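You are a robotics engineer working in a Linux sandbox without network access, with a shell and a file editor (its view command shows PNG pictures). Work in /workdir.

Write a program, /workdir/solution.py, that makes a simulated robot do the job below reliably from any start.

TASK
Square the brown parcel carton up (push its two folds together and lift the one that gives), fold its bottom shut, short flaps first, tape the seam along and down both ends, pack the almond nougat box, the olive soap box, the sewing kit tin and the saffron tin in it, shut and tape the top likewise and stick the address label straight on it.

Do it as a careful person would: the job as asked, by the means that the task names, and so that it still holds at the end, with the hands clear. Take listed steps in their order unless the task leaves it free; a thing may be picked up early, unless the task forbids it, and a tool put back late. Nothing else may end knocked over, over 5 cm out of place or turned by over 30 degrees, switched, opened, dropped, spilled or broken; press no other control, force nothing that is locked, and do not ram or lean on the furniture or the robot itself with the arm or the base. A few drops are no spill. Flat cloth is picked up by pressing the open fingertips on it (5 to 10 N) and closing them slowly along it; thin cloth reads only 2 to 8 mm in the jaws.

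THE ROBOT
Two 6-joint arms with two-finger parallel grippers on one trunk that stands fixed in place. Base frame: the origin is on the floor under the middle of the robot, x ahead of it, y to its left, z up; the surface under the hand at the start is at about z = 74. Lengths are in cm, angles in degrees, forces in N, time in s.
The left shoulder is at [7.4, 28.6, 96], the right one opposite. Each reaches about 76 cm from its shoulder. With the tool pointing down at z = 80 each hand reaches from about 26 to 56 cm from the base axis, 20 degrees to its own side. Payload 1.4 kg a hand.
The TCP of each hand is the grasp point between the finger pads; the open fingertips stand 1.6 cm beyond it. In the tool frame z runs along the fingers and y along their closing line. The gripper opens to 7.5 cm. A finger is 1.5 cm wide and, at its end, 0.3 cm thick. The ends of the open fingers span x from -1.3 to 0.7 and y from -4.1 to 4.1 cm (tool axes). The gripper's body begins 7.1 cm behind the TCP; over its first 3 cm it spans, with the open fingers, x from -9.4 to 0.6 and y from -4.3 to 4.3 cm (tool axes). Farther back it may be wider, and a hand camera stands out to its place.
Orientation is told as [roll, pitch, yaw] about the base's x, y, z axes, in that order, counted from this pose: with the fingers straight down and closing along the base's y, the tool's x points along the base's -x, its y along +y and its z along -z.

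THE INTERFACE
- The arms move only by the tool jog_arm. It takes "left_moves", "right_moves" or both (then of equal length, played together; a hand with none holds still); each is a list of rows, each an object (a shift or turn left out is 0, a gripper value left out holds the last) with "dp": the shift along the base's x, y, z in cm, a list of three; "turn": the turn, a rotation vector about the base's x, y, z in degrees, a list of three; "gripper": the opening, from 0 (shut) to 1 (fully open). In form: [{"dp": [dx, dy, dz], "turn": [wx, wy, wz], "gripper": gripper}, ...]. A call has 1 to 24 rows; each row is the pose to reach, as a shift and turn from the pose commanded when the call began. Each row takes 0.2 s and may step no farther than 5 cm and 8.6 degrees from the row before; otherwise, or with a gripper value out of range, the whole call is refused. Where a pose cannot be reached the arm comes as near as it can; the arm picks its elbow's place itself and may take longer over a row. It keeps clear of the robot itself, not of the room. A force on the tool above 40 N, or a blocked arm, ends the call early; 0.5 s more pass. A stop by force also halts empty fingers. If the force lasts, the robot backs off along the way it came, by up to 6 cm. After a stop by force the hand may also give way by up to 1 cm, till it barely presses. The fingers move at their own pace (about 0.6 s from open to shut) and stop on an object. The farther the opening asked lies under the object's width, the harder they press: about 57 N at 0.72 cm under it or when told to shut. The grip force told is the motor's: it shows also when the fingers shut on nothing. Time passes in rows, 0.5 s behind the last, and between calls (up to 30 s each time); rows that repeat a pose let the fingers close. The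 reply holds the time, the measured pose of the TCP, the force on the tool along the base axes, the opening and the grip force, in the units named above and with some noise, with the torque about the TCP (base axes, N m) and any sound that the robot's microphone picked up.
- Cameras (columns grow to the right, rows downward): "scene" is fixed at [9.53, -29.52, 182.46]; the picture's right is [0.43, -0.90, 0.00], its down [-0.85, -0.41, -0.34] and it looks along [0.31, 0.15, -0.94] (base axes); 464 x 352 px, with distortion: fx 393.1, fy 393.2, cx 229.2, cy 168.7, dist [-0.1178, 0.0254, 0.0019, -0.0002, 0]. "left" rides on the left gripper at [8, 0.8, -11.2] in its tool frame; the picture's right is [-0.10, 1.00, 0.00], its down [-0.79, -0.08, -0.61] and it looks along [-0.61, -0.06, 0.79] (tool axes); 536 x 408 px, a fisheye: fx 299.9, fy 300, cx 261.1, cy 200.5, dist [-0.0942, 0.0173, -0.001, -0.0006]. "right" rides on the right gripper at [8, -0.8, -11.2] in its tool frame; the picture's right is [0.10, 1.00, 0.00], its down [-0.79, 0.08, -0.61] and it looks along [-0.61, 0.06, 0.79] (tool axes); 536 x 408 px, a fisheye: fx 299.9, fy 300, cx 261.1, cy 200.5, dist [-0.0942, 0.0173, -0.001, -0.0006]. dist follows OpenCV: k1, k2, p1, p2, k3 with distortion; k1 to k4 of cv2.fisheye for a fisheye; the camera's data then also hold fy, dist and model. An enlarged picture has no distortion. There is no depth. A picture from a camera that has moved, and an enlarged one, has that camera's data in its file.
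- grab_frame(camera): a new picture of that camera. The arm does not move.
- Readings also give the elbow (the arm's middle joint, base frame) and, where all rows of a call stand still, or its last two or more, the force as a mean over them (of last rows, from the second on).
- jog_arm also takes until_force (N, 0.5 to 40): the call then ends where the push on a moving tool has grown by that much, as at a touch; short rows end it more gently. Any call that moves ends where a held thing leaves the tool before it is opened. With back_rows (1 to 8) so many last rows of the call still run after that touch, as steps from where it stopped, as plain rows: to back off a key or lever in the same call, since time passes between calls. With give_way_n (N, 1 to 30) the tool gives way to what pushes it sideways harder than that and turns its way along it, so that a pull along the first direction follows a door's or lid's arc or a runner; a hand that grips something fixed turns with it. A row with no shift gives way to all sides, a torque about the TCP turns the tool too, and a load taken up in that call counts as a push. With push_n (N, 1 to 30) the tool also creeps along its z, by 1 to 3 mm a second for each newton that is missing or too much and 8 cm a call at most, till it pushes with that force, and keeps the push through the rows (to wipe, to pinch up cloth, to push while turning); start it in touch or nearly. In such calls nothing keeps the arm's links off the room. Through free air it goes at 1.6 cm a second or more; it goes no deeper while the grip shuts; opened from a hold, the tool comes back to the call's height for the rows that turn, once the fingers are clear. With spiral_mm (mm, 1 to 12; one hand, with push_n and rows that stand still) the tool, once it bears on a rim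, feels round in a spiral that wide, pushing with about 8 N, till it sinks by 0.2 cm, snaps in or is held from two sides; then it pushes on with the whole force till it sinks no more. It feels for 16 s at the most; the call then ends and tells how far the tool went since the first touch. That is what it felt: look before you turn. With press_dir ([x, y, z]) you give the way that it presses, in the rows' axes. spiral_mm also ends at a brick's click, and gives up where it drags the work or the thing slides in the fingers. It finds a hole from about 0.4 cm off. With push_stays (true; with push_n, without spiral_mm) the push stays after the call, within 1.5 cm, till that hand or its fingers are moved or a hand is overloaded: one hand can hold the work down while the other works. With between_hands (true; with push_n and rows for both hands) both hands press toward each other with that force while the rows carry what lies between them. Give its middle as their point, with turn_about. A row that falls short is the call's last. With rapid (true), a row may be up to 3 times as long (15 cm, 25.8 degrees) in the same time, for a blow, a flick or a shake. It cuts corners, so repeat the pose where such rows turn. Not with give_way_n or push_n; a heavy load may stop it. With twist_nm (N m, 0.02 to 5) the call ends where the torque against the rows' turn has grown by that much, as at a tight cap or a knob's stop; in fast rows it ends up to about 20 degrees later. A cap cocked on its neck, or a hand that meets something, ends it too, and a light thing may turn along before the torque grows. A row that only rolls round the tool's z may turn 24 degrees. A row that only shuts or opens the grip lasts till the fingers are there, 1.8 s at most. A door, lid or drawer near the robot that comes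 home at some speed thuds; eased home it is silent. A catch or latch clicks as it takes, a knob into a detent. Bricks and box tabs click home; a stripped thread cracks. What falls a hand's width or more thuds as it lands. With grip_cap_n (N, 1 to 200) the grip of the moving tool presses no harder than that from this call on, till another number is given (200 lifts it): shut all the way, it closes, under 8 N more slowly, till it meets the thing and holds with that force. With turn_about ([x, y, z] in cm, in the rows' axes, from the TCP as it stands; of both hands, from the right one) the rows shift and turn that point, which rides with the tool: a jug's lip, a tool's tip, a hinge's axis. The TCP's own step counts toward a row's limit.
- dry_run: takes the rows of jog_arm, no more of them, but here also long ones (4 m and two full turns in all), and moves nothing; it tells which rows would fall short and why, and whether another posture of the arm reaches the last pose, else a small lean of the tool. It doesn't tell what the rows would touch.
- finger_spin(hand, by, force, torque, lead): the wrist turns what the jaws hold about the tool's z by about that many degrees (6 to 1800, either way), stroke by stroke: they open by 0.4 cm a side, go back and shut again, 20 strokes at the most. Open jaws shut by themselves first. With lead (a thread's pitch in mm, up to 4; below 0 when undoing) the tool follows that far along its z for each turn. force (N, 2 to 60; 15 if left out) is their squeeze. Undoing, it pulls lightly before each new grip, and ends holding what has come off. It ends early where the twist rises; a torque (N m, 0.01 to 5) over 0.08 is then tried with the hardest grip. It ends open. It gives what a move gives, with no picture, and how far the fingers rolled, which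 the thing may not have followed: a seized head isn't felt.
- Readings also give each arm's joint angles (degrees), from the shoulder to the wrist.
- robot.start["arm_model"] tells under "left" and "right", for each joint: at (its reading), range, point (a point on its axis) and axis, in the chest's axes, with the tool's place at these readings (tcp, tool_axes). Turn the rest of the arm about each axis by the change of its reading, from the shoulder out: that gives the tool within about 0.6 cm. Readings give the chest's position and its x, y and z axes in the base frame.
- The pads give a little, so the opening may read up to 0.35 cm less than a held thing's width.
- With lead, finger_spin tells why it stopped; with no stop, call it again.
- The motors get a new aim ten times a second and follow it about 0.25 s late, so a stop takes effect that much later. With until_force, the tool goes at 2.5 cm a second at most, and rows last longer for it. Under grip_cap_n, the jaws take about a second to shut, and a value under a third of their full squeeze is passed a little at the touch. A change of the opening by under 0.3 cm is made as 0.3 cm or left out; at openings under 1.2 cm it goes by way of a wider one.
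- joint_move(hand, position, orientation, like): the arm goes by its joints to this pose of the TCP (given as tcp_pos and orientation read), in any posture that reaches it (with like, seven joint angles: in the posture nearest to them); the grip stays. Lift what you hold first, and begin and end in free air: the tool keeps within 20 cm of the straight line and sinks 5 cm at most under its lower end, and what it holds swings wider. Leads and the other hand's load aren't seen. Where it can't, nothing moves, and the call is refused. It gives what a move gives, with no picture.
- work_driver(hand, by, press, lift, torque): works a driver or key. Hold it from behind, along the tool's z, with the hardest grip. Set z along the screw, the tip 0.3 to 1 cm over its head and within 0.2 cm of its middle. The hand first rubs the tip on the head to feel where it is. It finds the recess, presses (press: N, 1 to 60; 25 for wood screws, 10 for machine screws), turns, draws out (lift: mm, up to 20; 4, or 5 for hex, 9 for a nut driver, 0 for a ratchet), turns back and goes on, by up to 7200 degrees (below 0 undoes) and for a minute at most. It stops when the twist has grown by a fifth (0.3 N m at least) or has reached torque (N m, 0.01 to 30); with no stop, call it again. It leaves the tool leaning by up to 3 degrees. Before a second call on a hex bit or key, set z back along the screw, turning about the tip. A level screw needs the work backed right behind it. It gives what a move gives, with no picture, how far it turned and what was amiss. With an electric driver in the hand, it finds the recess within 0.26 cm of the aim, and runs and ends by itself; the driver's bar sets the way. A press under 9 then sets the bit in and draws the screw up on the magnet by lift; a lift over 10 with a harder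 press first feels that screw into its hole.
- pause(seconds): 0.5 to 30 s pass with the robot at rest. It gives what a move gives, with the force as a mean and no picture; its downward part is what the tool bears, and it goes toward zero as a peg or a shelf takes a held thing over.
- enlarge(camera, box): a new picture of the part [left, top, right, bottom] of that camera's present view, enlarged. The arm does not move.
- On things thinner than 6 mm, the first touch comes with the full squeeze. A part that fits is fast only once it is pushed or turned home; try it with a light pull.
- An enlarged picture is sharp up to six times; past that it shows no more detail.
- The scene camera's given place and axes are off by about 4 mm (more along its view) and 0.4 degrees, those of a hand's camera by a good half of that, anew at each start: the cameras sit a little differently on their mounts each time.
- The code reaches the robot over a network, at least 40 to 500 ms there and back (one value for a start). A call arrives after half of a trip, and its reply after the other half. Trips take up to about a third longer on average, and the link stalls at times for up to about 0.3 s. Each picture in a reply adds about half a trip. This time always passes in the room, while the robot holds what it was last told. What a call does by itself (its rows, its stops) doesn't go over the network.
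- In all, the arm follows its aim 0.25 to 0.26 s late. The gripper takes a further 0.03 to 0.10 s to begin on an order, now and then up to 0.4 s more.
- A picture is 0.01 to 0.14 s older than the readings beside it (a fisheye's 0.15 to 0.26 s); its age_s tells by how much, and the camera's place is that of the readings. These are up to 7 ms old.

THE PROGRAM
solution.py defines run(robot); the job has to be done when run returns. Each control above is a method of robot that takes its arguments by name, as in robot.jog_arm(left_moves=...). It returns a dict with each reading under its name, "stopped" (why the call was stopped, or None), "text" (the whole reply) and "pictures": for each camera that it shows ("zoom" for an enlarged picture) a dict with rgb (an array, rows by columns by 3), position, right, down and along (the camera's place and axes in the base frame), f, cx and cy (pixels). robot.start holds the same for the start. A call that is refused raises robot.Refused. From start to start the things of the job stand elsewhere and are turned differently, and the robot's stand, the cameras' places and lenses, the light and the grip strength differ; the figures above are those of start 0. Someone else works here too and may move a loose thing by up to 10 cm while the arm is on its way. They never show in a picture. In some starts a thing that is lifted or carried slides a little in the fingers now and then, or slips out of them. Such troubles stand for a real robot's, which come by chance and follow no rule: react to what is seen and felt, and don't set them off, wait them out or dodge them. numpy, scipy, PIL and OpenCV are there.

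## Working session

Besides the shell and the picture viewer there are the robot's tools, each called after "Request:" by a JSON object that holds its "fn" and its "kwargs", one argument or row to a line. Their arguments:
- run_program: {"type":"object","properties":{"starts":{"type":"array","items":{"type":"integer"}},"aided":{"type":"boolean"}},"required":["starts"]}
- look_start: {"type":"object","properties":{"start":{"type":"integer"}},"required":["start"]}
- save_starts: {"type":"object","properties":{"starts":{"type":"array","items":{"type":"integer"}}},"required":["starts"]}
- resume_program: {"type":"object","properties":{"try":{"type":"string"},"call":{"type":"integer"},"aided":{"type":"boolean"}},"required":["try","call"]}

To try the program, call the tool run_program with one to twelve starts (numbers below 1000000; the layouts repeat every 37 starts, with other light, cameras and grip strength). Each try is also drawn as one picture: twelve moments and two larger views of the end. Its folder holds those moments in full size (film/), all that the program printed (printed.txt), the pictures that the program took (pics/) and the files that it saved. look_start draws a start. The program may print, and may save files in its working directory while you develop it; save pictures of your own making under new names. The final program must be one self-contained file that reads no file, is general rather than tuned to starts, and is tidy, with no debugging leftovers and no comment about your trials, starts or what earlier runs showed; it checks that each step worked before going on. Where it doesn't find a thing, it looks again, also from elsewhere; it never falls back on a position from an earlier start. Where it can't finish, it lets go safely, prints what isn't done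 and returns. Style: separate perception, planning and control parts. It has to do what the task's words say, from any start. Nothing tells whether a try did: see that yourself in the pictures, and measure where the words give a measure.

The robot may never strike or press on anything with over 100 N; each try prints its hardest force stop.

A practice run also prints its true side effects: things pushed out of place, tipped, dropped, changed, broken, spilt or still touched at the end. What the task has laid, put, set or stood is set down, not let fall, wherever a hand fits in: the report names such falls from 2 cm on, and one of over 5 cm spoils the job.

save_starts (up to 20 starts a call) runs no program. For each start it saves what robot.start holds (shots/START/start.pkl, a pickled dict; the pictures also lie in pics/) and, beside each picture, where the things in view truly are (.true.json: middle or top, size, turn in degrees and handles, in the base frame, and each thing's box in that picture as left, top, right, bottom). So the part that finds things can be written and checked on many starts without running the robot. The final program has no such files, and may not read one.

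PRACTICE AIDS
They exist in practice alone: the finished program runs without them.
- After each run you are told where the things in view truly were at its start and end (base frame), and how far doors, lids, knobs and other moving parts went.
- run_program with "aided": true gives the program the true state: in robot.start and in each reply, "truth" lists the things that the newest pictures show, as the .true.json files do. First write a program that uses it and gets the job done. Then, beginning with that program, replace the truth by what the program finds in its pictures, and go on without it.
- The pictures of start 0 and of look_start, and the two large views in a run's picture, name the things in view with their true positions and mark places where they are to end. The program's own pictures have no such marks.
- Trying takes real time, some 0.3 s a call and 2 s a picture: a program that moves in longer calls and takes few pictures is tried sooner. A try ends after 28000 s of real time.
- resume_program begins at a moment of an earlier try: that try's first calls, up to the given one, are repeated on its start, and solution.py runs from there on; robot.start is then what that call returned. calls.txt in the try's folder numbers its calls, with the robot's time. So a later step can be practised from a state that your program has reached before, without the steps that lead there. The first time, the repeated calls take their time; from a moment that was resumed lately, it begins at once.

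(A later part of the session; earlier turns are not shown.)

```bash
cd /workdir; python3 -c "
import json,pickle
seen={}
for i in range(37):
    for c in ['scene','left','right']:
        for t in json.load(open(f'shots/{i}/pics/000_{c}.true.json'))['things']:
            seen.setdefault(t['name'],{})[i]=t
for n in ['carton leaflet','label feeder','brown parcel carton','red tape gun','brown parcel carton back top flap']:
    print(n, len(seen[n]))
    for i,t in list(seen[n].items())[:(40 if n=='red tape gun' else 4)]: print('  ',i,{k:v for k,v in t.items() if k not in('name','box')})
print('start 7')
for n in seen:
    if 7 in seen[n]: print({k:v for k,v in seen[n][7].items() if k not in('box',)})
"
```

```text
carton leaflet 2
   10 {'centre': [73.1, -3.3, 87.3], 'size': [42.0, 19.3, 26.5], 'yaw': -91.0, 'tilt': 0, 'foot_top_z': [74.0, 100.5]}
   34 {'centre': [68.3, 0.0, 87.3], 'size': [42.0, 19.3, 26.5], 'yaw': -92.0, 'tilt': 0, 'foot_top_z': [74.0, 100.5]}
label feeder 13
   5 {'centre': [53.8, 47.3, 77.7], 'size': [12.0, 11.8, 7.5], 'yaw': -69.0, 'tilt': 0, 'foot_top_z': [74.0, 81.5]}
   6 {'centre': [39.4, 36.8, 77.7], 'size': [12.0, 11.8, 7.5], 'yaw': -91.0, 'tilt': 0, 'foot_top_z': [74.0, 81.5]}
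   7 {'centre': [53.1, 42.5, 77.7], 'size': [12.0, 11.8, 7.5], 'yaw': -90.0, 'tilt': 0, 'foot_top_z': [74.0, 81.5]}
   9 {'centre': [49.3, 38.6, 77.7], 'size': [12.0, 11.8, 7.5], 'yaw': -98.0, 'tilt': 0, 'foot_top_z': [74.0, 81.5]}
brown parcel carton 10
   6 {'centre': [49.9, -1.0, 74.2], 'size': [24.0, 10.1, 0.4], 'yaw': -79.0, 'tilt': 0, 'foot_top_z': [74.0, 74.3]}
   7 {'centre': [46.0, 4.5, 74.2], 'size': [24.0, 10.1, 0.4], 'yaw': -90.0, 'tilt': 0, 'foot_top_z': [74.0, 74.3]}
   9 {'centre': [43.9, -1.9, 74.2], 'size': [24.0, 10.1, 0.4], 'yaw': -86.0, 'tilt': 0, 'foot_top_z': [74.0, 74.3]}
   11 {'centre': [43.9, -6.2, 74.2], 'size': [24.0, 10.1, 0.4], 'yaw': -96.0, 'tilt': 0, 'foot_top_z': [74.0, 74.3]}
red tape gun 31
   1 {'centre': [47.0, 22.3, 76.9], 'size': [30.7, 12.5, 5.8], 'yaw': 2.0, 'tilt': 0, 'foot_top_z': [74.0, 79.8], 'handles': [[37.8, 20.2, 76.9]]}
   2 {'centre': [44.4, 36.5, 76.9], 'size': [30.7, 12.5, 5.8], 'yaw': 0.0, 'tilt': 0, 'foot_top_z': [74.0, 79.8], 'handles': [[35.0, 34.8, 76.9]]}
   4 {'centre': [40.0, 14.9, 76.9], 'size': [30.7, 12.5, 5.8], 'yaw': -2.0, 'tilt': 0, 'foot_top_z': [74.0, 79.8], 'handles': [[30.6, 13.5, 76.9]]}
   5 {'centre': [51.1, 30.4, 76.9], 'size': [30.7, 12.5, 5.8], 'yaw': 1.0, 'tilt': 0, 'foot_top_z': [74.0, 79.8], 'handles': [[41.8, 28.5, 76.9]]}
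   6 {'centre': [47.6, 21.9, 76.9], 'size': [30.7, 12.5, 5.8], 'yaw': -2.0, 'tilt': 0, 'foot_top_z': [74.0, 79.8], 'handles': [[38.2, 20.5, 76.9]]}
   7 {'centre': [49.4, 26.5, 76.9], 'size': [30.7, 12.5, 5.8], 'yaw': 0.0, 'tilt': 0, 'foot_top_z': [74.0, 79.8], 'handles': [[40.0, 24.8, 76.9]]}
   8 {'centre': [54.8, 17.5, 76.9], 'size': [30.7, 12.5, 5.8], 'yaw': 0.0, 'tilt': 0, 'foot_top_z': [74.0, 79.8], 'handles': [[45.5, 15.8, 76.9]]}
   9 {'centre': [47.7, 20.4, 76.9], 'size': [30.7, 12.5, 5.8], 'yaw': -2.0, 'tilt': 0, 'foot_top_z': [74.0, 79.8], 'handles': [[38.3, 19.0, 76.9]]}
   10 {'centre': [41.8, 32.2, 76.9], 'size': [30.7, 12.5, 5.8], 'yaw': 0.0, 'tilt': 0, 'foot_top_z': [74.0, 79.8], 'handles': [[32.5, 30.6, 76.9]]}
   11 {'centre': [46.7, 16.1, 76.9], 'size': [30.7, 12.5, 5.8], 'yaw': 6.0, 'tilt': 0, 'foot_top_z': [74.0, 79.8], 'handles': [[37.5, 13.5, 76.9]]}
   12 {'centre': [44.9, 20.9, 76.9], 'size': [30.7, 12.5, 5.8], 'yaw': -2.0, 'tilt': 0, 'foot_top_z': [74.0, 79.8], 'handles': [[35.5, 19.6, 76.9]]}
   13 {'centre': [40.9, 30.9, 76.9], 'size': [30.7, 12.5, 5.8], 'yaw': -4.0, 'tilt': 0, 'foot_top_z': [74.0, 79.8], 'handles': [[31.5, 29.7, 76.9]]}
   15 {'centre': [43.4, 21.7, 76.9], 'size': [30.7, 12.5, 5.8], 'yaw': 1.0, 'tilt': 0, 'foot_top_z': [74.0, 79.8], 'handles': [[34.1, 19.8, 76.9]]}
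   16 {'centre': [45.6, 31.1, 76.9], 'size': [30.7, 12.5, 5.8], 'yaw': -2.0, 'tilt': 0, 'foot_top_z': [74.0, 79.8], 'handles': [[36.2, 29.7, 76.9]]}
   17 {'centre': [59.8, 18.6, 76.9], 'size': [30.7, 12.5, 5.8], 'yaw': -2.0, 'tilt': 0, 'foot_top_z': [74.0, 79.8], 'handles': [[50.4, 17.2, 76.9]]}
   18 {'centre': [39.4, 31.5, 76.9], 'size': [30.7, 12.5, 5.8], 'yaw': 0.0, 'tilt': 0, 'foot_top_z': [74.0, 79.8], 'handles': [[30.0, 29.8, 76.9]]}
   19 {'centre': [39.7, 30.9, 76.9], 'size': [30.7, 12.5, 5.8], 'yaw': 4.0, 'tilt': 0, 'foot_top_z': [74.0, 79.8], 'handles': [[30.5, 28.5, 76.9]]}
   21 {'centre': [51.5, 25.7, 76.9], 'size': [30.7, 12.5, 5.8], 'yaw': 1.0, 'tilt': 0, 'foot_top_z': [74.0, 79.8], 'handles': [[42.2, 23.8, 76.9]]}
   22 {'centre': [36.3, 21.6, 76.9], 'size': [30.7, 12.5, 5.8], 'yaw': 1.0, 'tilt': 0, 'foot_top_z': [74.0, 79.8], 'handles': [[27.0, 19.6, 76.9]]}
   23 {'centre': [52.1, 27.4, 76.9], 'size': [30.7, 12.5, 5.8], 'yaw': -1.0, 'tilt': 0, 'foot_top_z': [74.0, 79.8], 'handles': [[42.7, 25.9, 76.9]]}
   24 {'centre': [46.4, 30.9, 76.9], 'size': [30.7, 12.5, 5.8], 'yaw': -1.0, 'tilt': 0, 'foot_top_z': [74.0, 79.8], 'handles': [[37.0, 29.3, 76.9]]}
   25 {'centre': [43.4, 26.1, 76.9], 'size': [30.7, 12.5, 5.8], 'yaw': -3.0, 'tilt': 0, 'foot_top_z': [74.0, 79.8], 'handles': [[34.0, 24.9, 76.9]]}
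   26 {'centre': [40.7, 21.7, 76.9], 'size': [30.7, 12.5, 5.8], 'yaw': 1.0, 'tilt': 0, 'foot_top_z': [74.0, 79.8], 'handles': [[31.4, 19.7, 76.9]]}
   27 {'centre': [44.4, 21.5, 76.9], 'size': [30.7, 12.5, 5.8], 'yaw': 0.0, 'tilt': 0, 'foot_top_z': [74.0, 79.8], 'handles': [[35.0, 19.8, 76.9]]}
   29 {'centre': [45.6, 16.0, 76.9], 'size': [30.7, 12.5, 5.8], 'yaw': -1.0, 'tilt': 0, 'foot_top_z': [74.0, 79.8], 'handles': [[36.2, 14.4, 76.9]]}
   30 {'centre': [54.4, 26.5, 76.9], 'size': [30.7, 12.5, 5.8], 'yaw': 0.0, 'tilt': 0, 'foot_top_z': [74.0, 79.8], 'handles': [[45.0, 24.8, 76.9]]}
   31 {'centre': [52.3, 16.0, 76.9], 'size': [30.7, 12.5, 5.8], 'yaw': 6.0, 'tilt': 0, 'foot_top_z': [74.0, 79.8], 'handles': [[43.2, 13.3, 76.9]]}
   32 {'centre': [45.4, 25.9, 76.9], 'size': [30.7, 12.5, 5.8], 'yaw': 2.0, 'tilt': 0, 'foot_top_z': [74.0, 79.8], 'handles': [[36.1, 23.8, 76.9]]}
   33 {'centre': [39.4, 31.5, 76.9], 'size': [30.7, 12.5, 5.8], 'yaw': 0.0, 'tilt': 0, 'foot_top_z': [74.0, 79.8], 'handles': [[30.0, 29.8, 76.9]]}
   34 {'centre': [37.7, 27.0, 76.9], 'size': [30.7, 12.5, 5.8], 'yaw': -1.0, 'tilt': 0, 'foot_top_z': [74.0, 79.8], 'handles': [[28.4, 25.3, 76.9]]}
   36 {'centre': [46.5, 15.9, 76.9], 'size': [30.7, 12.5, 5.8], 'yaw': -2.0, 'tilt': 0, 'foot_top_z': [74.0, 79.8], 'handles': [[37.1, 14.5, 76.9]]}
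brown parcel carton back top flap 20
   2 {'centre': [50.4, -2.5, 75.2], 'handles': [[53.9, -2.5, 75.2]], 'moves': 'turns', 'axis': [0.0, 1.0, 0.0], 'pivot': [46.1, -2.5, 75.2], 'now': 0.0, 'shut_open': [90.0, 0.0]}
   4 {'centre': [38.8, -25.8, 75.2], 'handles': [[42.1, -26.8, 75.2]], 'moves': 'turns', 'axis': [0.27, 0.96, 0.0], 'pivot': [34.6, -24.6, 75.2], 'now': 0.0, 'shut_open': [90.0, 0.0]}
   5 {'centre': [54.1, -10.9, 75.2], 'handles': [[57.5, -11.2, 75.2]], 'moves': 'turns', 'axis': [0.09, 1.0, 0.0], 'pivot': [49.8, -10.5, 75.2], 'now': 0.0, 'shut_open': [90.0, 0.0]}
   8 {'centre': [53.3, -20.9, 75.2], 'handles': [[56.8, -21.3, 75.2]], 'moves': 'turns', 'axis': [0.13, 0.99, 0.0], 'pivot': [49.0, -20.3, 75.2], 'now': 0.0, 'shut_open': [90.0, 0.0]}
start 7
{'name': 'almond nougat box', 'centre': [60.4, -43.7, 75.3], 'size': [5.0, 12.5, 2.6], 'yaw': -1.0, 'tilt': 0, 'foot_top_z': [74.0, 76.6]}
{'name': 'brown parcel carton inside', 'top': [41.5, 4.5, 82.8], 'size': [22.8, 15.8], 'yaw': -90.0}
{'name': 'olive soap box', 'centre': [39.0, -31.2, 75.7], 'size': [5.4, 8.5, 3.4], 'yaw': -88.0, 'tilt': 0, 'foot_top_z': [74.0, 77.4]}
{'name': 'sewing kit tin', 'centre': [51.2, -30.5, 75.2], 'size': [5.6, 9.2, 2.4], 'yaw': -71.0, 'tilt': 0, 'foot_top_z': [74.0, 76.4]}
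{'name': 'saffron tin', 'centre': [36.4, -46.7, 75.2], 'size': [4.6, 6.6, 2.4], 'yaw': -98.0, 'tilt': 0, 'foot_top_z': [74.0, 76.4]}
{'name': 'address label', 'centre': [50.5, 42.5, 81.5], 'size': [7.6, 11.4, 0.0], 'yaw': -90.0, 'tilt': 0, 'foot_top_z': [81.4, 81.6]}
{'name': 'brown parcel carton left bottom flap', 'centre': [37.0, 8.0, 74.9], 'handles': [[33.5, 5.3, 75.0]], 'moves': 'turns', 'axis': [0.0, -1.0, 0.03], 'pivot': [41.3, 8.0, 74.9], 'now': 0.0, 'shut_open': [90.0, 0.0]}
{'name': 'brown parcel carton left wall', 'centre': [46.0, 8.0, 74.9], 'moves': 'turns', 'axis': [-1.0, 0.0, 0.0], 'pivot': [46.0, -0.5, 75.0], 'now': 2.0, 'shut_open': [90.0, 0.0]}
{'name': 'softener insert', 'centre': [42.5, -53.6, 75.9], 'size': [4.3, 9.0, 3.8], 'yaw': -87.0, 'tilt': 0, 'foot_top_z': [74.0, 77.8]}
{'name': 'drawer front panel', 'centre': [38.3, -70.0, 77.6], 'size': [19.0, 2.4, 7.2], 'yaw': -90.0, 'tilt': 0, 'foot_top_z': [74.0, 81.2]}
{'name': 'red tape gun', 'centre': [49.4, 26.5, 76.9], 'size': [30.7, 12.5, 5.8], 'yaw': 0.0, 'tilt': 0, 'foot_top_z': [74.0, 79.8], 'handles': [[40.0, 24.8, 76.9]]}
{'name': 'liquid detergent gate', 'centre': [55.0, -54.0, 76.8], 'size': [6.9, 1.6, 5.6], 'yaw': -85.0, 'tilt': 0, 'foot_top_z': [74.0, 79.6]}
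{'name': 'label feeder', 'centre': [53.1, 42.5, 77.7], 'size': [12.0, 11.8, 7.5], 'yaw': -90.0, 'tilt': 0, 'foot_top_z': [74.0, 81.5]}
{'name': 'brown parcel carton', 'centre': [46.0, 4.5, 74.2], 'size': [24.0, 10.1, 0.4], 'yaw': -90.0, 'tilt': 0, 'foot_top_z': [74.0, 74.3]}
{'name': 'soap drawer body', 'centre': [54.6, -70.0, 76.4], 'size': [17.0, 20.7, 4.8], 'yaw': -90.0, 'tilt': 0, 'foot_top_z': [74.0, 78.8]}
{'name': 'bleach insert', 'centre': [41.5, -85.9, 75.9], 'size': [4.3, 6.6, 3.8], 'yaw': -94.0, 'tilt': 0, 'foot_top_z': [74.0, 77.8]}
```

Request:
{"fn": "look_start", "kwargs": {
  "start": 7
}}

```text
time_s: 0.0
left_tcp_pos: [28.91, 42.3, 95.51]
left_orientation: [0.5, 0.4, 0.1]
left_ft_force: [0.1, 0.4, -0.4]
left_wrist_torque: [0.02, 0.0, -0.01]
left_opening: 7.5
left_gripper_force: 0.2
left_joint angles: [-23.9, 6.4, 0.0, 103.5, 70.2, 90.6, -23.8]
left_elbow: [10.51, 32.01, 122.19]
right_tcp_pos: [28.15, -57.39, 95.69]
right_orientation: [-0.6, 0.0, -0.1]
right_ft_force: [0.2, -0.3, 0.6]
right_wrist_torque: [0.01, -0.03, -0.01]
right_opening: 7.5
right_gripper_force: 0.0
right_joint angles: [-45.7, 24.0, 0.0, 80.7, 74.9, 90.5, -45.6]
right_elbow: [14.88, -39.1, 120.09]
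chest position: [-0.01, 0.01, 95.99]
chest axes: [[1.0, 0.0, 0.0], [0.0, 1.0, 0.0], [0.0, 0.0, 1.0]]
pictures: runs/003_start7/pics/000_scene.png, runs/003_start7/pics/000_right.png, runs/003_start7/pics/000_left.png
```

```bash
cd /workdir; cat > solution.py <<'EOF'
import numpy as np, cv2
def proj(p, P):
    d=np.array(P,float)-p['position']
    x,y,z=d@np.array(p['right']),d@np.array(p['down']),d@np.array(p['along'])
    x/=z;y/=z;k=p['dist'];r=x*x+y*y;s=1+k[0]*r+k[1]*r*r
    return p['cx']+p['f']*x*s,p['cy']+p['f']*y*s
def run(robot):
    p=robot.start['pictures']['scene']
    T={t['name']:t for t in robot.start['truth']}
    print(robot.start['truth'])
    print([a for a in dir(robot) if not a.startswith('_')])
    lab=T['address label']['centre']; ins=T['brown parcel carton inside']['top']
    pts=[(lab,13),([lab[0]+3,lab[1]-16,77],20),([74,ins[1]+5,90],14),([74,ins[1]-15,90],14),([72,ins[1]-5,80],20),([ins[0]+4,ins[1]-8,75],26)]
    for P,r in pts:
        u,v=proj(p,P); s=r*p['f']/np.linalg.norm(np.array(P)-p['position'])
        b=[max(0,u-s),max(0,v-s*.76),min(464,u+s),min(352,v+s*.76)]
        o=robot.enlarge(camera='scene',box=[int(a) for a in b])
        z=o['pictures']['zoom']; print(b,z['rgb'].shape,{k:v for k,v in z.items() if k!='rgb'}); print(o.keys())
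EOF
```

```text
(no output)
```

Request:
{"fn": "run_program", "kwargs": {
  "starts": [7,20],
  "aided": true
}}

```text
start 7: the program ran to its end; ended at 1 s after 6 calls; force stops 0; side effects: none; picture: runs/004_start7/film.png
truly, at the start (base frame, cm): brown parcel carton middle [46.0, 4.5, 74.2], turned -90.0 degrees; almond nougat box middle [60.4, -43.7, 75.3], turned -1.0 degrees; brown parcel carton inside top [41.5, 4.5, 82.8], turned -90.0 degrees; olive soap box middle [39.0, -31.2, 75.7], turned -88.0 degrees; sewing kit tin middle [51.2, -30.5, 75.2], turned -71.0 degrees; saffron tin middle [36.4, -46.7, 75.2], turned -98.0 degrees; address label middle [50.5, 42.5, 81.5], turned -90.0 degrees; drawer front panel middle [38.3, -70.0, 77.6], turned -90.0 degrees; softener insert middle [42.5, -53.6, 75.9], turned -87.0 degrees; label feeder middle [53.1, 42.5, 77.7], turned -90.0 degrees; liquid detergent gate middle [55.0, -54.0, 76.8], turned -85.0 degrees; red tape gun middle [49.4, 26.5, 76.9], turned 0.0 degrees; soap drawer body middle [54.6, -70.0, 76.4], turned -90.0 degrees; bleach insert middle [41.5, -85.9, 75.9], turned -94.0 degrees; brown parcel carton left bottom flap middle [37.0, 8.0, 74.9], turned to 0.0 degrees (shut 90.0, open 0.0); brown parcel carton left wall middle [46.0, 8.0, 74.9], turned to 2.0 degrees (shut 90.0, open 0.0)
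truly, at the end (base frame, cm): brown parcel carton middle [46.0, 4.5, 74.2], turned -90.0 degrees; almond nougat box middle [60.4, -43.7, 75.3], turned -1.0 degrees; brown parcel carton inside top [41.5, 4.5, 82.8], turned -90.0 degrees; olive soap box middle [39.0, -31.2, 75.7], turned -88.0 degrees; sewing kit tin middle [51.2, -30.5, 75.2], turned -71.0 degrees; saffron tin middle [36.4, -46.7, 75.2], turned -98.0 degrees; address label middle [50.5, 42.5, 81.5], turned -90.0 degrees; drawer front panel middle [38.3, -70.0, 77.6], turned -90.0 degrees; softener insert middle [42.5, -53.6, 75.9], turned -87.0 degrees; label feeder middle [53.1, 42.5, 77.7], turned -90.0 degrees; liquid detergent gate middle [55.0, -54.0, 76.8], turned -85.0 degrees; red tape gun middle [49.4, 26.5, 76.9], turned 0.0 degrees; soap drawer body middle [54.6, -70.0, 76.4], turned -90.0 degrees; bleach insert middle [41.5, -85.9, 75.9], turned -94.0 degrees; brown parcel carton left bottom flap middle [37.0, 8.0, 74.9], turned to 0.0 degrees (shut 90.0, open 0.0); brown parcel carton left wall middle [46.0, 8.0, 74.9], turned to 2.0 degrees (shut 90.0, open 0.0)
truly, parts that move: brown parcel carton left bottom flap turns from 90 (shut) to 0 (open) degrees: 0 at the start, 0 to 0 on the way, 0 at the end; brown parcel carton left wall turns from 90 (shut) to 0 (open) degrees: 2 at the start, 2 to 2 on the way, 2 at the end
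ge_s': 0.066}
dict_keys(['stopped', 'text', '5.50 times; it has an f, cx and cy of its own', 'truth', 'pictures'])
[np.float64(86.75732535634518), np.float64(46.98695251910168), np.float64(211.4106692885356), np.float64(141.72349390756642)] (354, 464, 3) {'position': array([ 21.91, -24.66, 187.78]), 'right': array([ 0.5557, -0.8314,  0.    ]), 'down': array([-0.8013, -0.5356, -0.2666]), 'along': array([ 0.2217,  0.1482, -0.9638]), 'f': 1409.6, 'cx': 528.9, 'cy': 453.8, 'age_s': 0.099}
dict_keys(['stopped', 'text', '3.59 times; it has an f, cx and cy of its own', 'truth', 'pictures'])
[np.float64(183.68004722867548), np.float64(13.591643275363666), np.float64(278.54601792254107), np.float64(85.68978100270154)] (354, 464, 3) {'position': array([ 21.91, -24.66, 187.78]), 'right': array([ 0.5557, -0.8314,  0.    ]), 'down': array([-0.8013, -0.5356, -0.2666]), 'along': array([ 0.2217,  0.1482, -0.9638]), 'f': 1852.8, 'cx': 225.6, 'cy': 751.6, 'age_s': 0.066}
dict_keys(['stopped', 'text', '4.72 times; it has an f, cx and cy of its own', 'truth', 'pictures'])
[np.float64(241.9703134370761), np.float64(47.315609248479014), np.float64(340.44229516700665), np.float64(122.15431536322623)] (354, 464, 3) {'position': array([ 21.91, -24.66, 187.78]), 'right': array([ 0.5557, -0.8314,  0.    ]), 'down': array([-0.8013, -0.5356, -0.2666]), 'along': array([ 0.2217,  0.1482, -0.9638]), 'f': 1789.1, 'cx': -53.1, 'cy': 567.5, 'age_s': 0.09}
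dict_keys(['stopped', 'text', '4.55 times; it has an f, cx and cy of its own', 'truth', 'pictures'])
[np.float64(189.95646382264326), np.float64(39.25959782618928), np.float64(319.50613720663057), np.float64(137.71734959801967)] (354, 464, 3) {'position': array([ 21.91, -24.66, 187.78]), 'right': array([ 0.5557, -0.8314,  0.    ]), 'down': array([-0.8013, -0.5356, -0.2666]), 'along': array([ 0.2217,  0.1482, -0.9638]), 'f': 1375.0, 'cx': 142.8, 'cy': 464.6, 'age_s': 0.057}
dict_keys(['stopped', 'text', '3.50 times; it has an f, cx and cy of its own', 'truth', 'pictures'])
[np.float64(126.9796562883973), np.float64(101.87768070365802), np.float64(301.3374628116286), np.float64(234.38961366131377)] (354, 464, 3) {'position': array([ 21.91, -24.66, 187.78]), 'right': array([ 0.5557, -0.8314,  0.    ]), 'down': array([-0.8013, -0.5356, -0.2666]), 'along': array([ 0.2217,  0.1482, -0.9638]), 'f': 1030.5, 'cx': 274.0, 'cy': 180.7, 'age_s': 0.08}
dict_keys(['stopped', 'text', '2.62 times; it has an f, cx and cy of its own', 'truth', 'pictures'])

start 20: the program ran to its end; ended at 2 s after 6 calls; force stops 0; side effects: none; picture: runs/004_start20/film.png
truly, at the start (base frame, cm): almond nougat box middle [34.0, -38.1, 75.3], turned 50.0 degrees; brown parcel carton inside top [33.5, 9.6, 82.8], turned -89.0 degrees; olive soap box middle [33.3, -24.1, 75.7], turned -172.0 degrees; sewing kit tin middle [48.2, -27.7, 75.2], turned -80.0 degrees; saffron tin middle [54.5, -39.3, 75.2], turned -69.0 degrees; address label middle [53.7, 47.0, 81.5], turned -74.0 degrees; brown parcel carton left bottom flap middle [29.0, 13.1, 74.9], turned to 0.0 degrees (shut 90.0, open 0.0); brown parcel carton front bottom flap middle [28.6, 9.6, 74.2], turned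 to 0.0 degrees (shut 90.0, open 0.0); brown parcel carton left wall middle [37.9, 13.2, 74.9], turned to 2.0 degrees (shut 90.0, open 0.0); brown parcel carton left top flap middle [46.9, 13.4, 74.9], turned to 0.0 degrees (shut 90.0, open 0.0); brown parcel carton front top flap middle [47.4, 9.8, 74.2], turned to 0.0 degrees (shut 90.0, open 0.0); brown parcel carton back bottom flap middle [28.9, -7.4, 75.2], turned to 0.0 degrees (shut 90.0, open 0.0); brown parcel carton back wall middle [38.3, -7.3, 75.2], turned to 178.0 degrees (shut 90.0, open 0.0); softener insert middle [37.5, -48.6, 75.9], turned -87.0 degrees; brown parcel carton right bottom flap middle [29.3, -10.9, 74.5], turned to -0.0 degrees (shut 90.0, open 0.0); drawer front panel middle [33.3, -65.0, 77.6], turned -90.0 degrees
truly, at the end (base frame, cm): almond nougat box middle [34.0, -38.1, 75.3], turned 50.0 degrees; brown parcel carton inside top [33.5, 9.6, 82.8], turned -89.0 degrees; olive soap box middle [33.3, -24.1, 75.7], turned -172.0 degrees; sewing kit tin middle [48.2, -27.7, 75.2], turned -80.0 degrees; saffron tin middle [54.5, -39.3, 75.2], turned -69.0 degrees; address label middle [53.7, 47.0, 81.5], turned -74.0 degrees; brown parcel carton left bottom flap middle [29.0, 13.1, 74.9], turned to 0.0 degrees (shut 90.0, open 0.0); brown parcel carton front bottom flap middle [28.6, 9.6, 74.2], turned to 0.0 degrees (shut 90.0, open 0.0); brown parcel carton left wall middle [37.9, 13.2, 74.9], turned to 2.0 degrees (shut 90.0, open 0.0); brown parcel carton left top flap middle [46.9, 13.4, 74.9], turned to 0.0 degrees (shut 90.0, open 0.0); brown parcel carton front top flap middle [47.4, 9.8, 74.2], turned to 0.0 degrees (shut 90.0, open 0.0); brown parcel carton back bottom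 flap middle [28.9, -7.4, 75.2], turned to 0.0 degrees (shut 90.0, open 0.0); brown parcel carton back wall middle [38.3, -7.3, 75.2], turned to 178.0 degrees (shut 90.0, open 0.0); softener insert middle [37.5, -48.6, 75.9], turned -87.0 degrees; brown parcel carton right bottom flap middle [29.3, -10.9, 74.5], turned to -0.0 degrees (shut 90.0, open 0.0); drawer front panel middle [33.3, -65.0, 77.6], turned -90.0 degrees
truly, parts that move: brown parcel carton left bottom flap turns from 90 (shut) to 0 (open) degrees: 0 at the start, 0 to 0 on the way, 0 at the end; brown parcel carton front bottom flap turns from 90 (shut) to 0 (open) degrees: 0 at the start, 0 to 0 on the way, 0 at the end; brown parcel carton left wall turns from 90 (shut) to 0 (open) degrees: 2 at the start, 2 to 2 on the way, 2 at the end; brown parcel carton left top flap turns from 90 (shut) to 0 (open) degrees: 0 at the start, 0 to 0 on the way, 0 at the end; brown parcel carton front top flap turns from 90 (shut) to 0 (open) degrees: 0 at the start, 0 to 0 on the way, 0 at the end; brown parcel carton back bottom flap turns from 90 (shut) to 0 (open) degrees: 0 at the start, 0 to 0 on the way, 0 at the end; brown parcel carton back wall turns from 90 (shut) to 0 (open) degrees: 178 at the start, 178 to 178 on the way, 178 at the end; brown parcel carton right bottom flap turns from 90 (shut) to 0 (open) degrees: -0 at the start, -0 to -0 on the way, -0 at the end
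ct_keys(['stopped', 'text', '9.21 times; it has an f, cx and cy of its own', 'truth', 'pictures'])
[np.float64(163.81581215814003), np.float64(125.45912372219009), np.float64(244.07193660489838), np.float64(186.4537783017264)] (354, 464, 3) {'position': array([ -71.37, -127.41,  149.16]), 'right': array([ 0.7374, -0.6755,  0.    ]), 'down': array([-0.2445, -0.267 , -0.9322]), 'along': array([ 0.6296,  0.6874, -0.362 ]), 'f': 2475.8, 'cx': 379.2, 'cy': 253.2, 'age_s': 0.036}
dict_keys(['stopped', 'text', '5.71 times; it has an f, cx and cy of its own', 'truth', 'pictures'])
[np.float64(223.69554963006453), np.float64(109.24234190296909), np.float64(281.05596134205206), np.float64(152.8362548040796)] (354, 464, 3) {'position': array([ -71.37, -127.41,  149.16]), 'right': array([ 0.7374, -0.6755,  0.    ]), 'down': array([-0.2445, -0.267 , -0.9322]), 'along': array([ 0.6296,  0.6874, -0.362 ]), 'f': 3454.8, 'cx': 49.1, 'cy': 482.6, 'age_s': 0.025}
dict_keys(['stopped', 'text', '7.97 times; it has an f, cx and cy of its own', 'truth', 'pictures'])
[np.float64(253.12390539753844), np.float64(116.98398842364577), np.float64(314.19638120719327), np.float64(163.39907003898344)] (354, 464, 3) {'position': array([ -71.37, -127.41,  149.16]), 'right': array([ 0.7374, -0.6755,  0.    ]), 'down': array([-0.2445, -0.267 , -0.9322]), 'along': array([ 0.6296,  0.6874, -0.362 ]), 'f': 3243.6, 'cx': -176.7, 'cy': 397.3, 'age_s': 0.025}
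dict_keys(['stopped', 'text', '7.48 times; it has an f, cx and cy of its own', 'truth', 'pictures'])
[np.float64(222.0593720301368), np.float64(124.57193677481332), np.float64(305.9293515147175), np.float64(188.31312118309467)] (354, 464, 3) {'position': array([ -71.37, -127.41,  149.16]), 'right': array([ 0.7374, -0.6755,  0.    ]), 'down': array([-0.2445, -0.267 , -0.9322]), 'along': array([ 0.6296,  0.6874, -0.362 ]), 'f': 2389.3, 'cx': 41.8, 'cy': 247.9, 'age_s': 0.037}
dict_keys(['stopped', 'text', '5.51 times; it has an f, cx and cy of its own', 'truth', 'pictures'])
[np.float64(151.89057823930582), np.float64(141.2276408635666), np.float64(274.1771995063866), np.float64(234.165473026548)] (354, 464, 3) {'position': array([ -71.37, -127.41,  149.16]), 'right': array([ 0.7374, -0.6755,  0.    ]), 'down': array([-0.2445, -0.267 , -0.9322]), 'along': array([ 0.6296,  0.6874, -0.362 ]), 'f': 1628.7, 'cx': 295.2, 'cy': 106.2, 'age_s': 0.036}
dict_keys(['stopped', 'text', '3.76 times; it has an f, cx and cy of its own', 'truth', 'pictures'])
```

```bash
cd /workdir; ls runs/004_start7 runs/004_start7/*/; head -c 600 runs/004_start7/calls.txt; grep -a "^\['" runs/004_start7/printed.txt | head -2; python3 -c "
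import cv2,numpy as np,glob
for r in ['004_start7','004_start20']:
    ims=[cv2.imread(f) for f in sorted(glob.glob(f'runs/{r}/pics/*zoom.png'))]
    ims=[cv2.resize(i,(696,531),interpolation=cv2.INTER_CUBIC) for i in ims]
    cv2.imwrite(f'v/{r}.png',np.vstack([np.hstack(ims[:2]),np.hstack(ims[2:4]),np.hstack(ims[4:])]))
"
```

```text
runs/004_start7:
calls.txt
film
film.png
pics
printed.txt
solution.py

runs/004_start7/film/:
00_0s.png
01_0s.png
02_0s.png
03_0s.png
04_0s.png
05_0s.png
06_1s.png
07_1s.png
08_1s.png
09_1s.png
10_1s.png
11_1s.png

runs/004_start7/pics/:
000_left.json
000_left.png
000_right.json
000_right.png
000_scene.json
000_scene.png
001_zoom.json
001_zoom.png
002_zoom.json
002_zoom.png
003_zoom.json
003_zoom.png
004_zoom.json
004_zoom.png
005_zoom.json
005_zoom.png
006_zoom.json
006_zoom.png
1 0.1 s enlarge
2 0.2 s enlarge
3 0.3 s enlarge
4 0.4 s enlarge
5 0.5 s enlarge
6 0.6 s enlarge
['Refused', 'start']
```

View /workdir/v/004_start7.png

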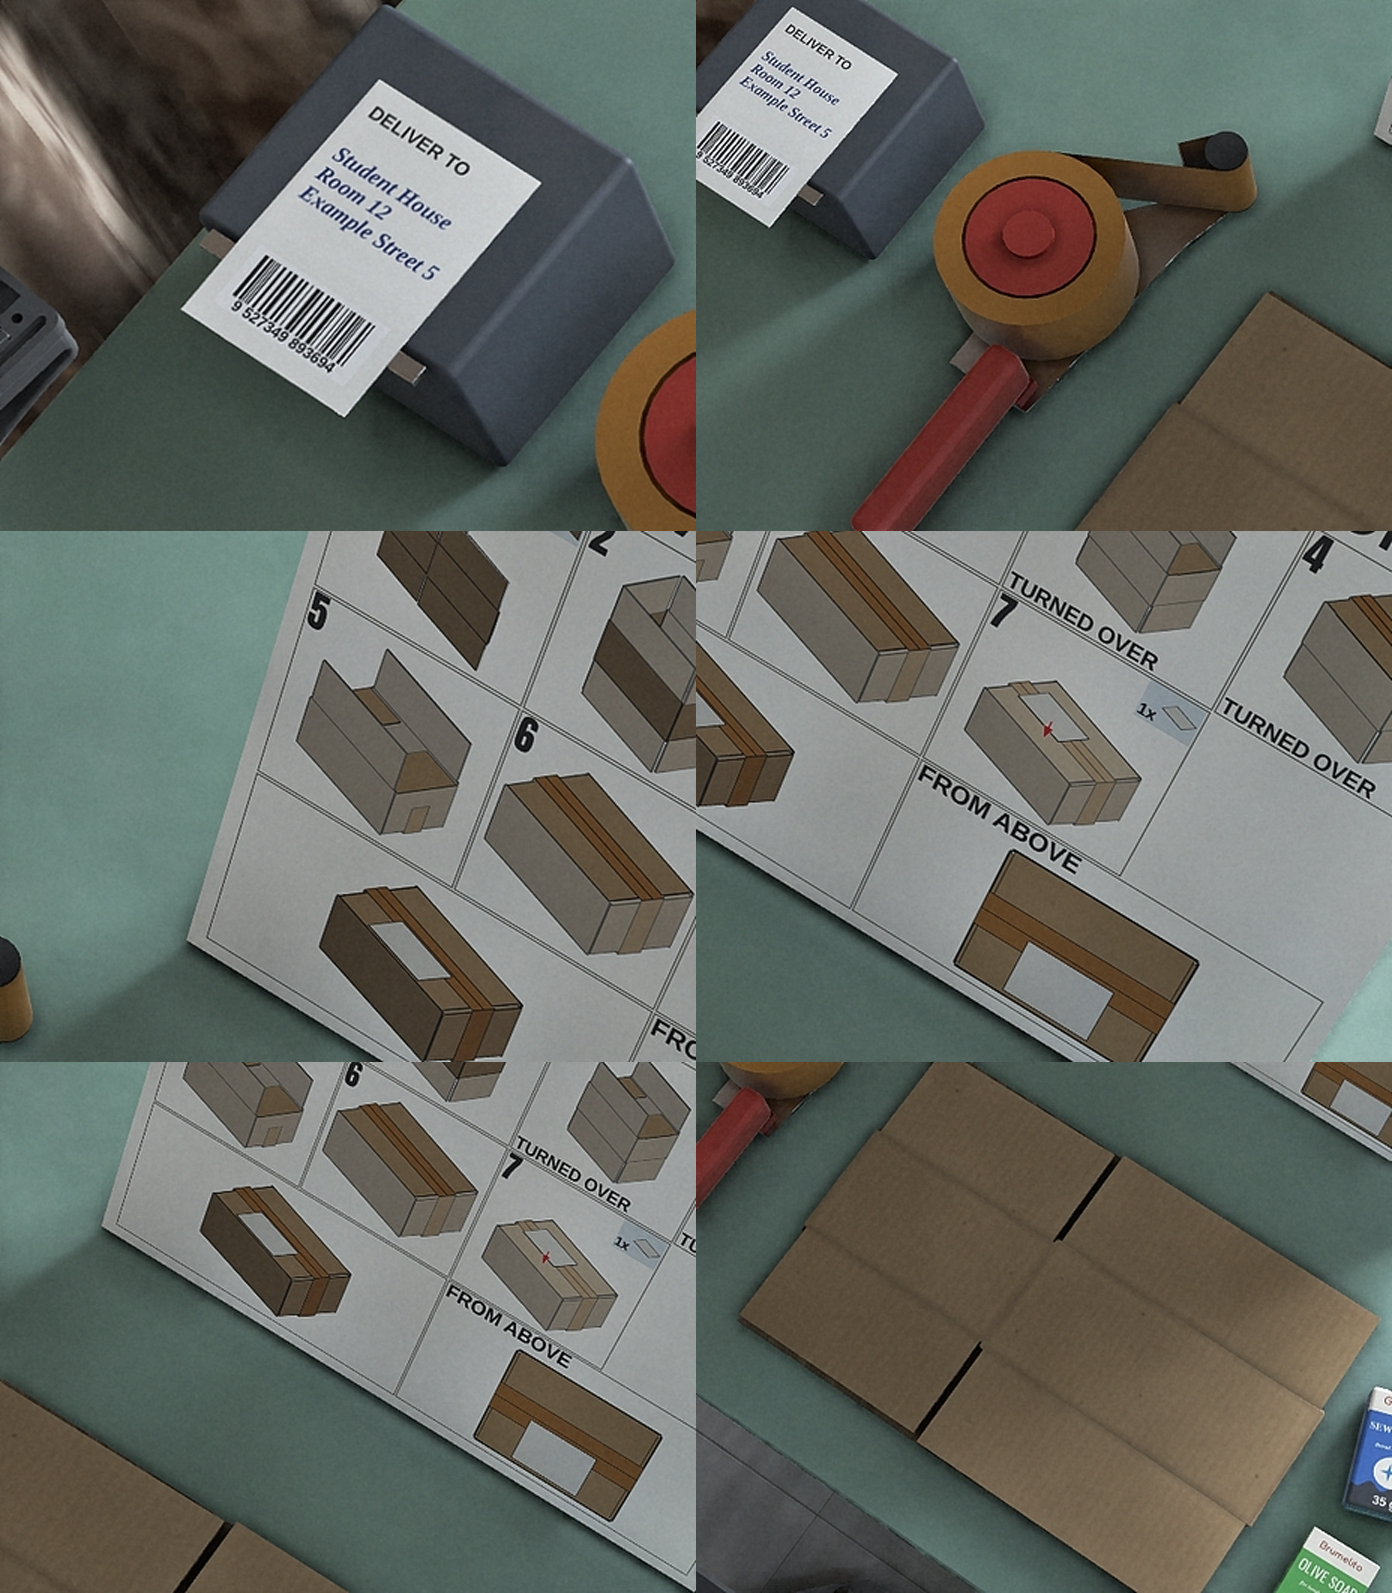

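View /workdir/v/004_start20.png

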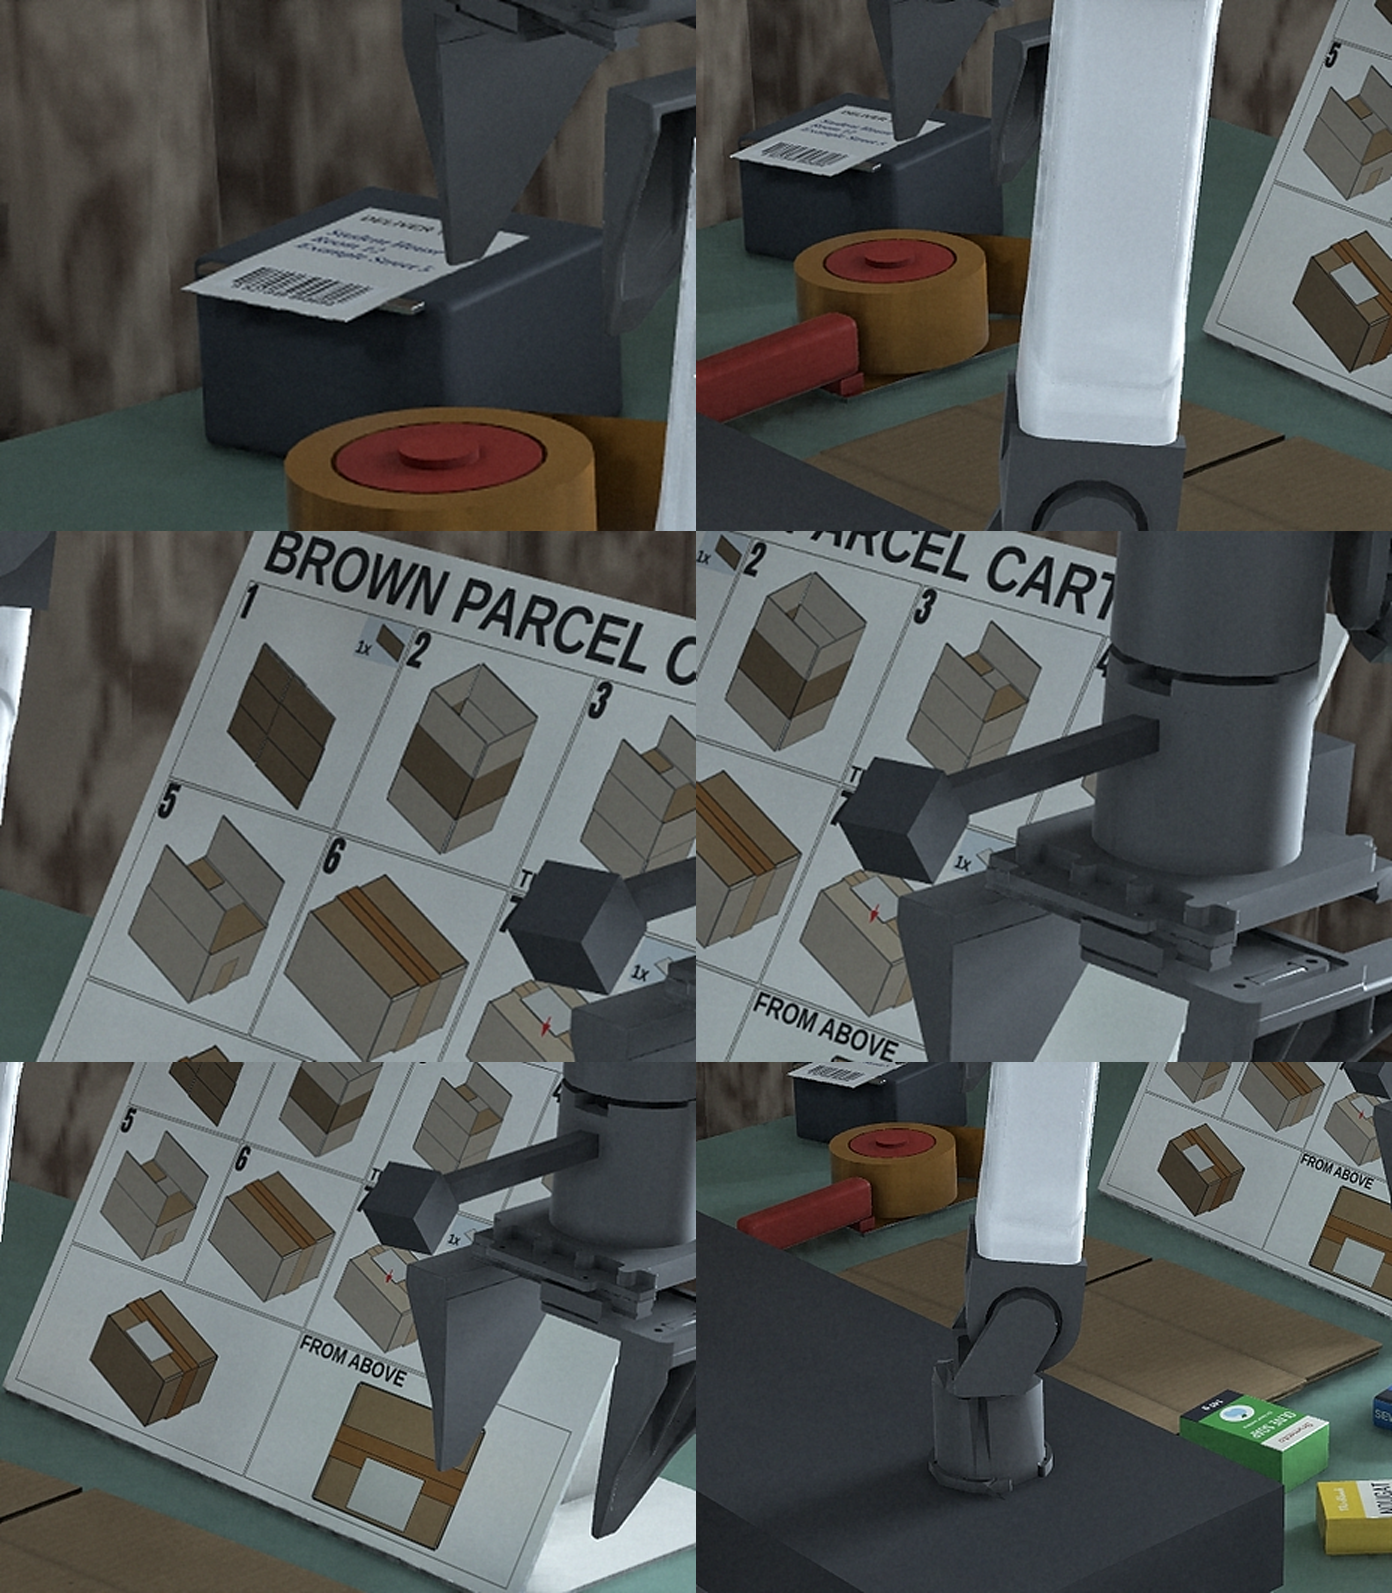

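```bash
mkdir -p /workdir/src && cd /workdir
python3 - <<'EOF'
import pickle,numpy as np
from scipy.spatial.transform import Rotation as Rot
np.set_printoptions(precision=3,suppress=True,linewidth=150)
for st in (0,7,20):
  s=pickle.load(open(f'/workdir/shots/{st}/start.pkl','rb'))
  for h in ('left','right'):
    m=s['arm_model'][h]
    q0=np.array([0,0,0,90,0,90,0.])
    T=np.eye(4); pts=[];axs=[]
    for i in range(7):
        a=np.array(m['axis'][i]);p=np.array(m['point'][i])
        pts.append(T[:3,:3]@p+T[:3,3]);axs.append(T[:3,:3]@a)
        if i==2: continue
        R=Rot.from_rotvec(a/np.linalg.norm(a)*np.radians(q0[i]-m['at'][i])).as_matrix()
        D=np.eye(4);D[:3,:3]=R;D[:3,3]=p-R@p;T=T@D
    if st==0: print(np.hstack([pts,axs]))
    print(st,h,T[:3,:3]@m['tcp']+T[:3,3],(T[:3,:3]@np.array(m['tool_axes']).T).T.ravel())
EOF
```

```text
[[ 6.    30.    -4.09   0.     0.    -1.   ]
 [ 8.001 30.001  0.    -0.     1.     0.   ]
 [ 8.001 30.001  0.     0.     0.     0.   ]
 [ 8.    29.994 26.4   -0.     1.     0.   ]
 [32.498 29.999 32.401 -0.     1.     0.   ]
 [39.906 30.001 36.356  0.    -0.     1.   ]
 [43.429 30.001 32.408 -1.     0.    -0.   ]]
0 left [56.533 30.006 28.001] [ 0.  0. -1. -0.  1.  0.  1. -0.  0.]
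[[  6.    -30.     -4.09    0.      0.      1.   ]
 [  8.001 -30.      0.     -0.      1.      0.   ]
 [  8.001 -30.      0.      0.      0.      0.   ]
 [  7.997 -30.     26.396  -0.      1.     -0.   ]
 [ 32.498 -29.993  32.397  -0.      1.      0.   ]
 [ 39.893 -29.994  36.349  -0.     -0.     -1.   ]
 [ 43.429 -29.998  32.4     1.      0.      0.   ]]
0 right [ 56.526 -30.003  27.997] [ 0. -0. -1. -0.  1. -0.  1.  0.  0.]
7 left [56.53  29.994 28.005] [-0.  0. -1.  0.  1.  0.  1. -0. -0.]
7 right [ 56.526 -30.     28.006] [ 0.  0. -1. -0.  1.  0.  1.  0.  0.]
20 left [56.531 30.    27.999] [ 0.  0. -1. -0.  1.  0.  1.  0.  0.]
20 right [ 56.531 -30.     28.007] [-0. -0. -1.  0.  1.  0.  1. -0. -0.]
```

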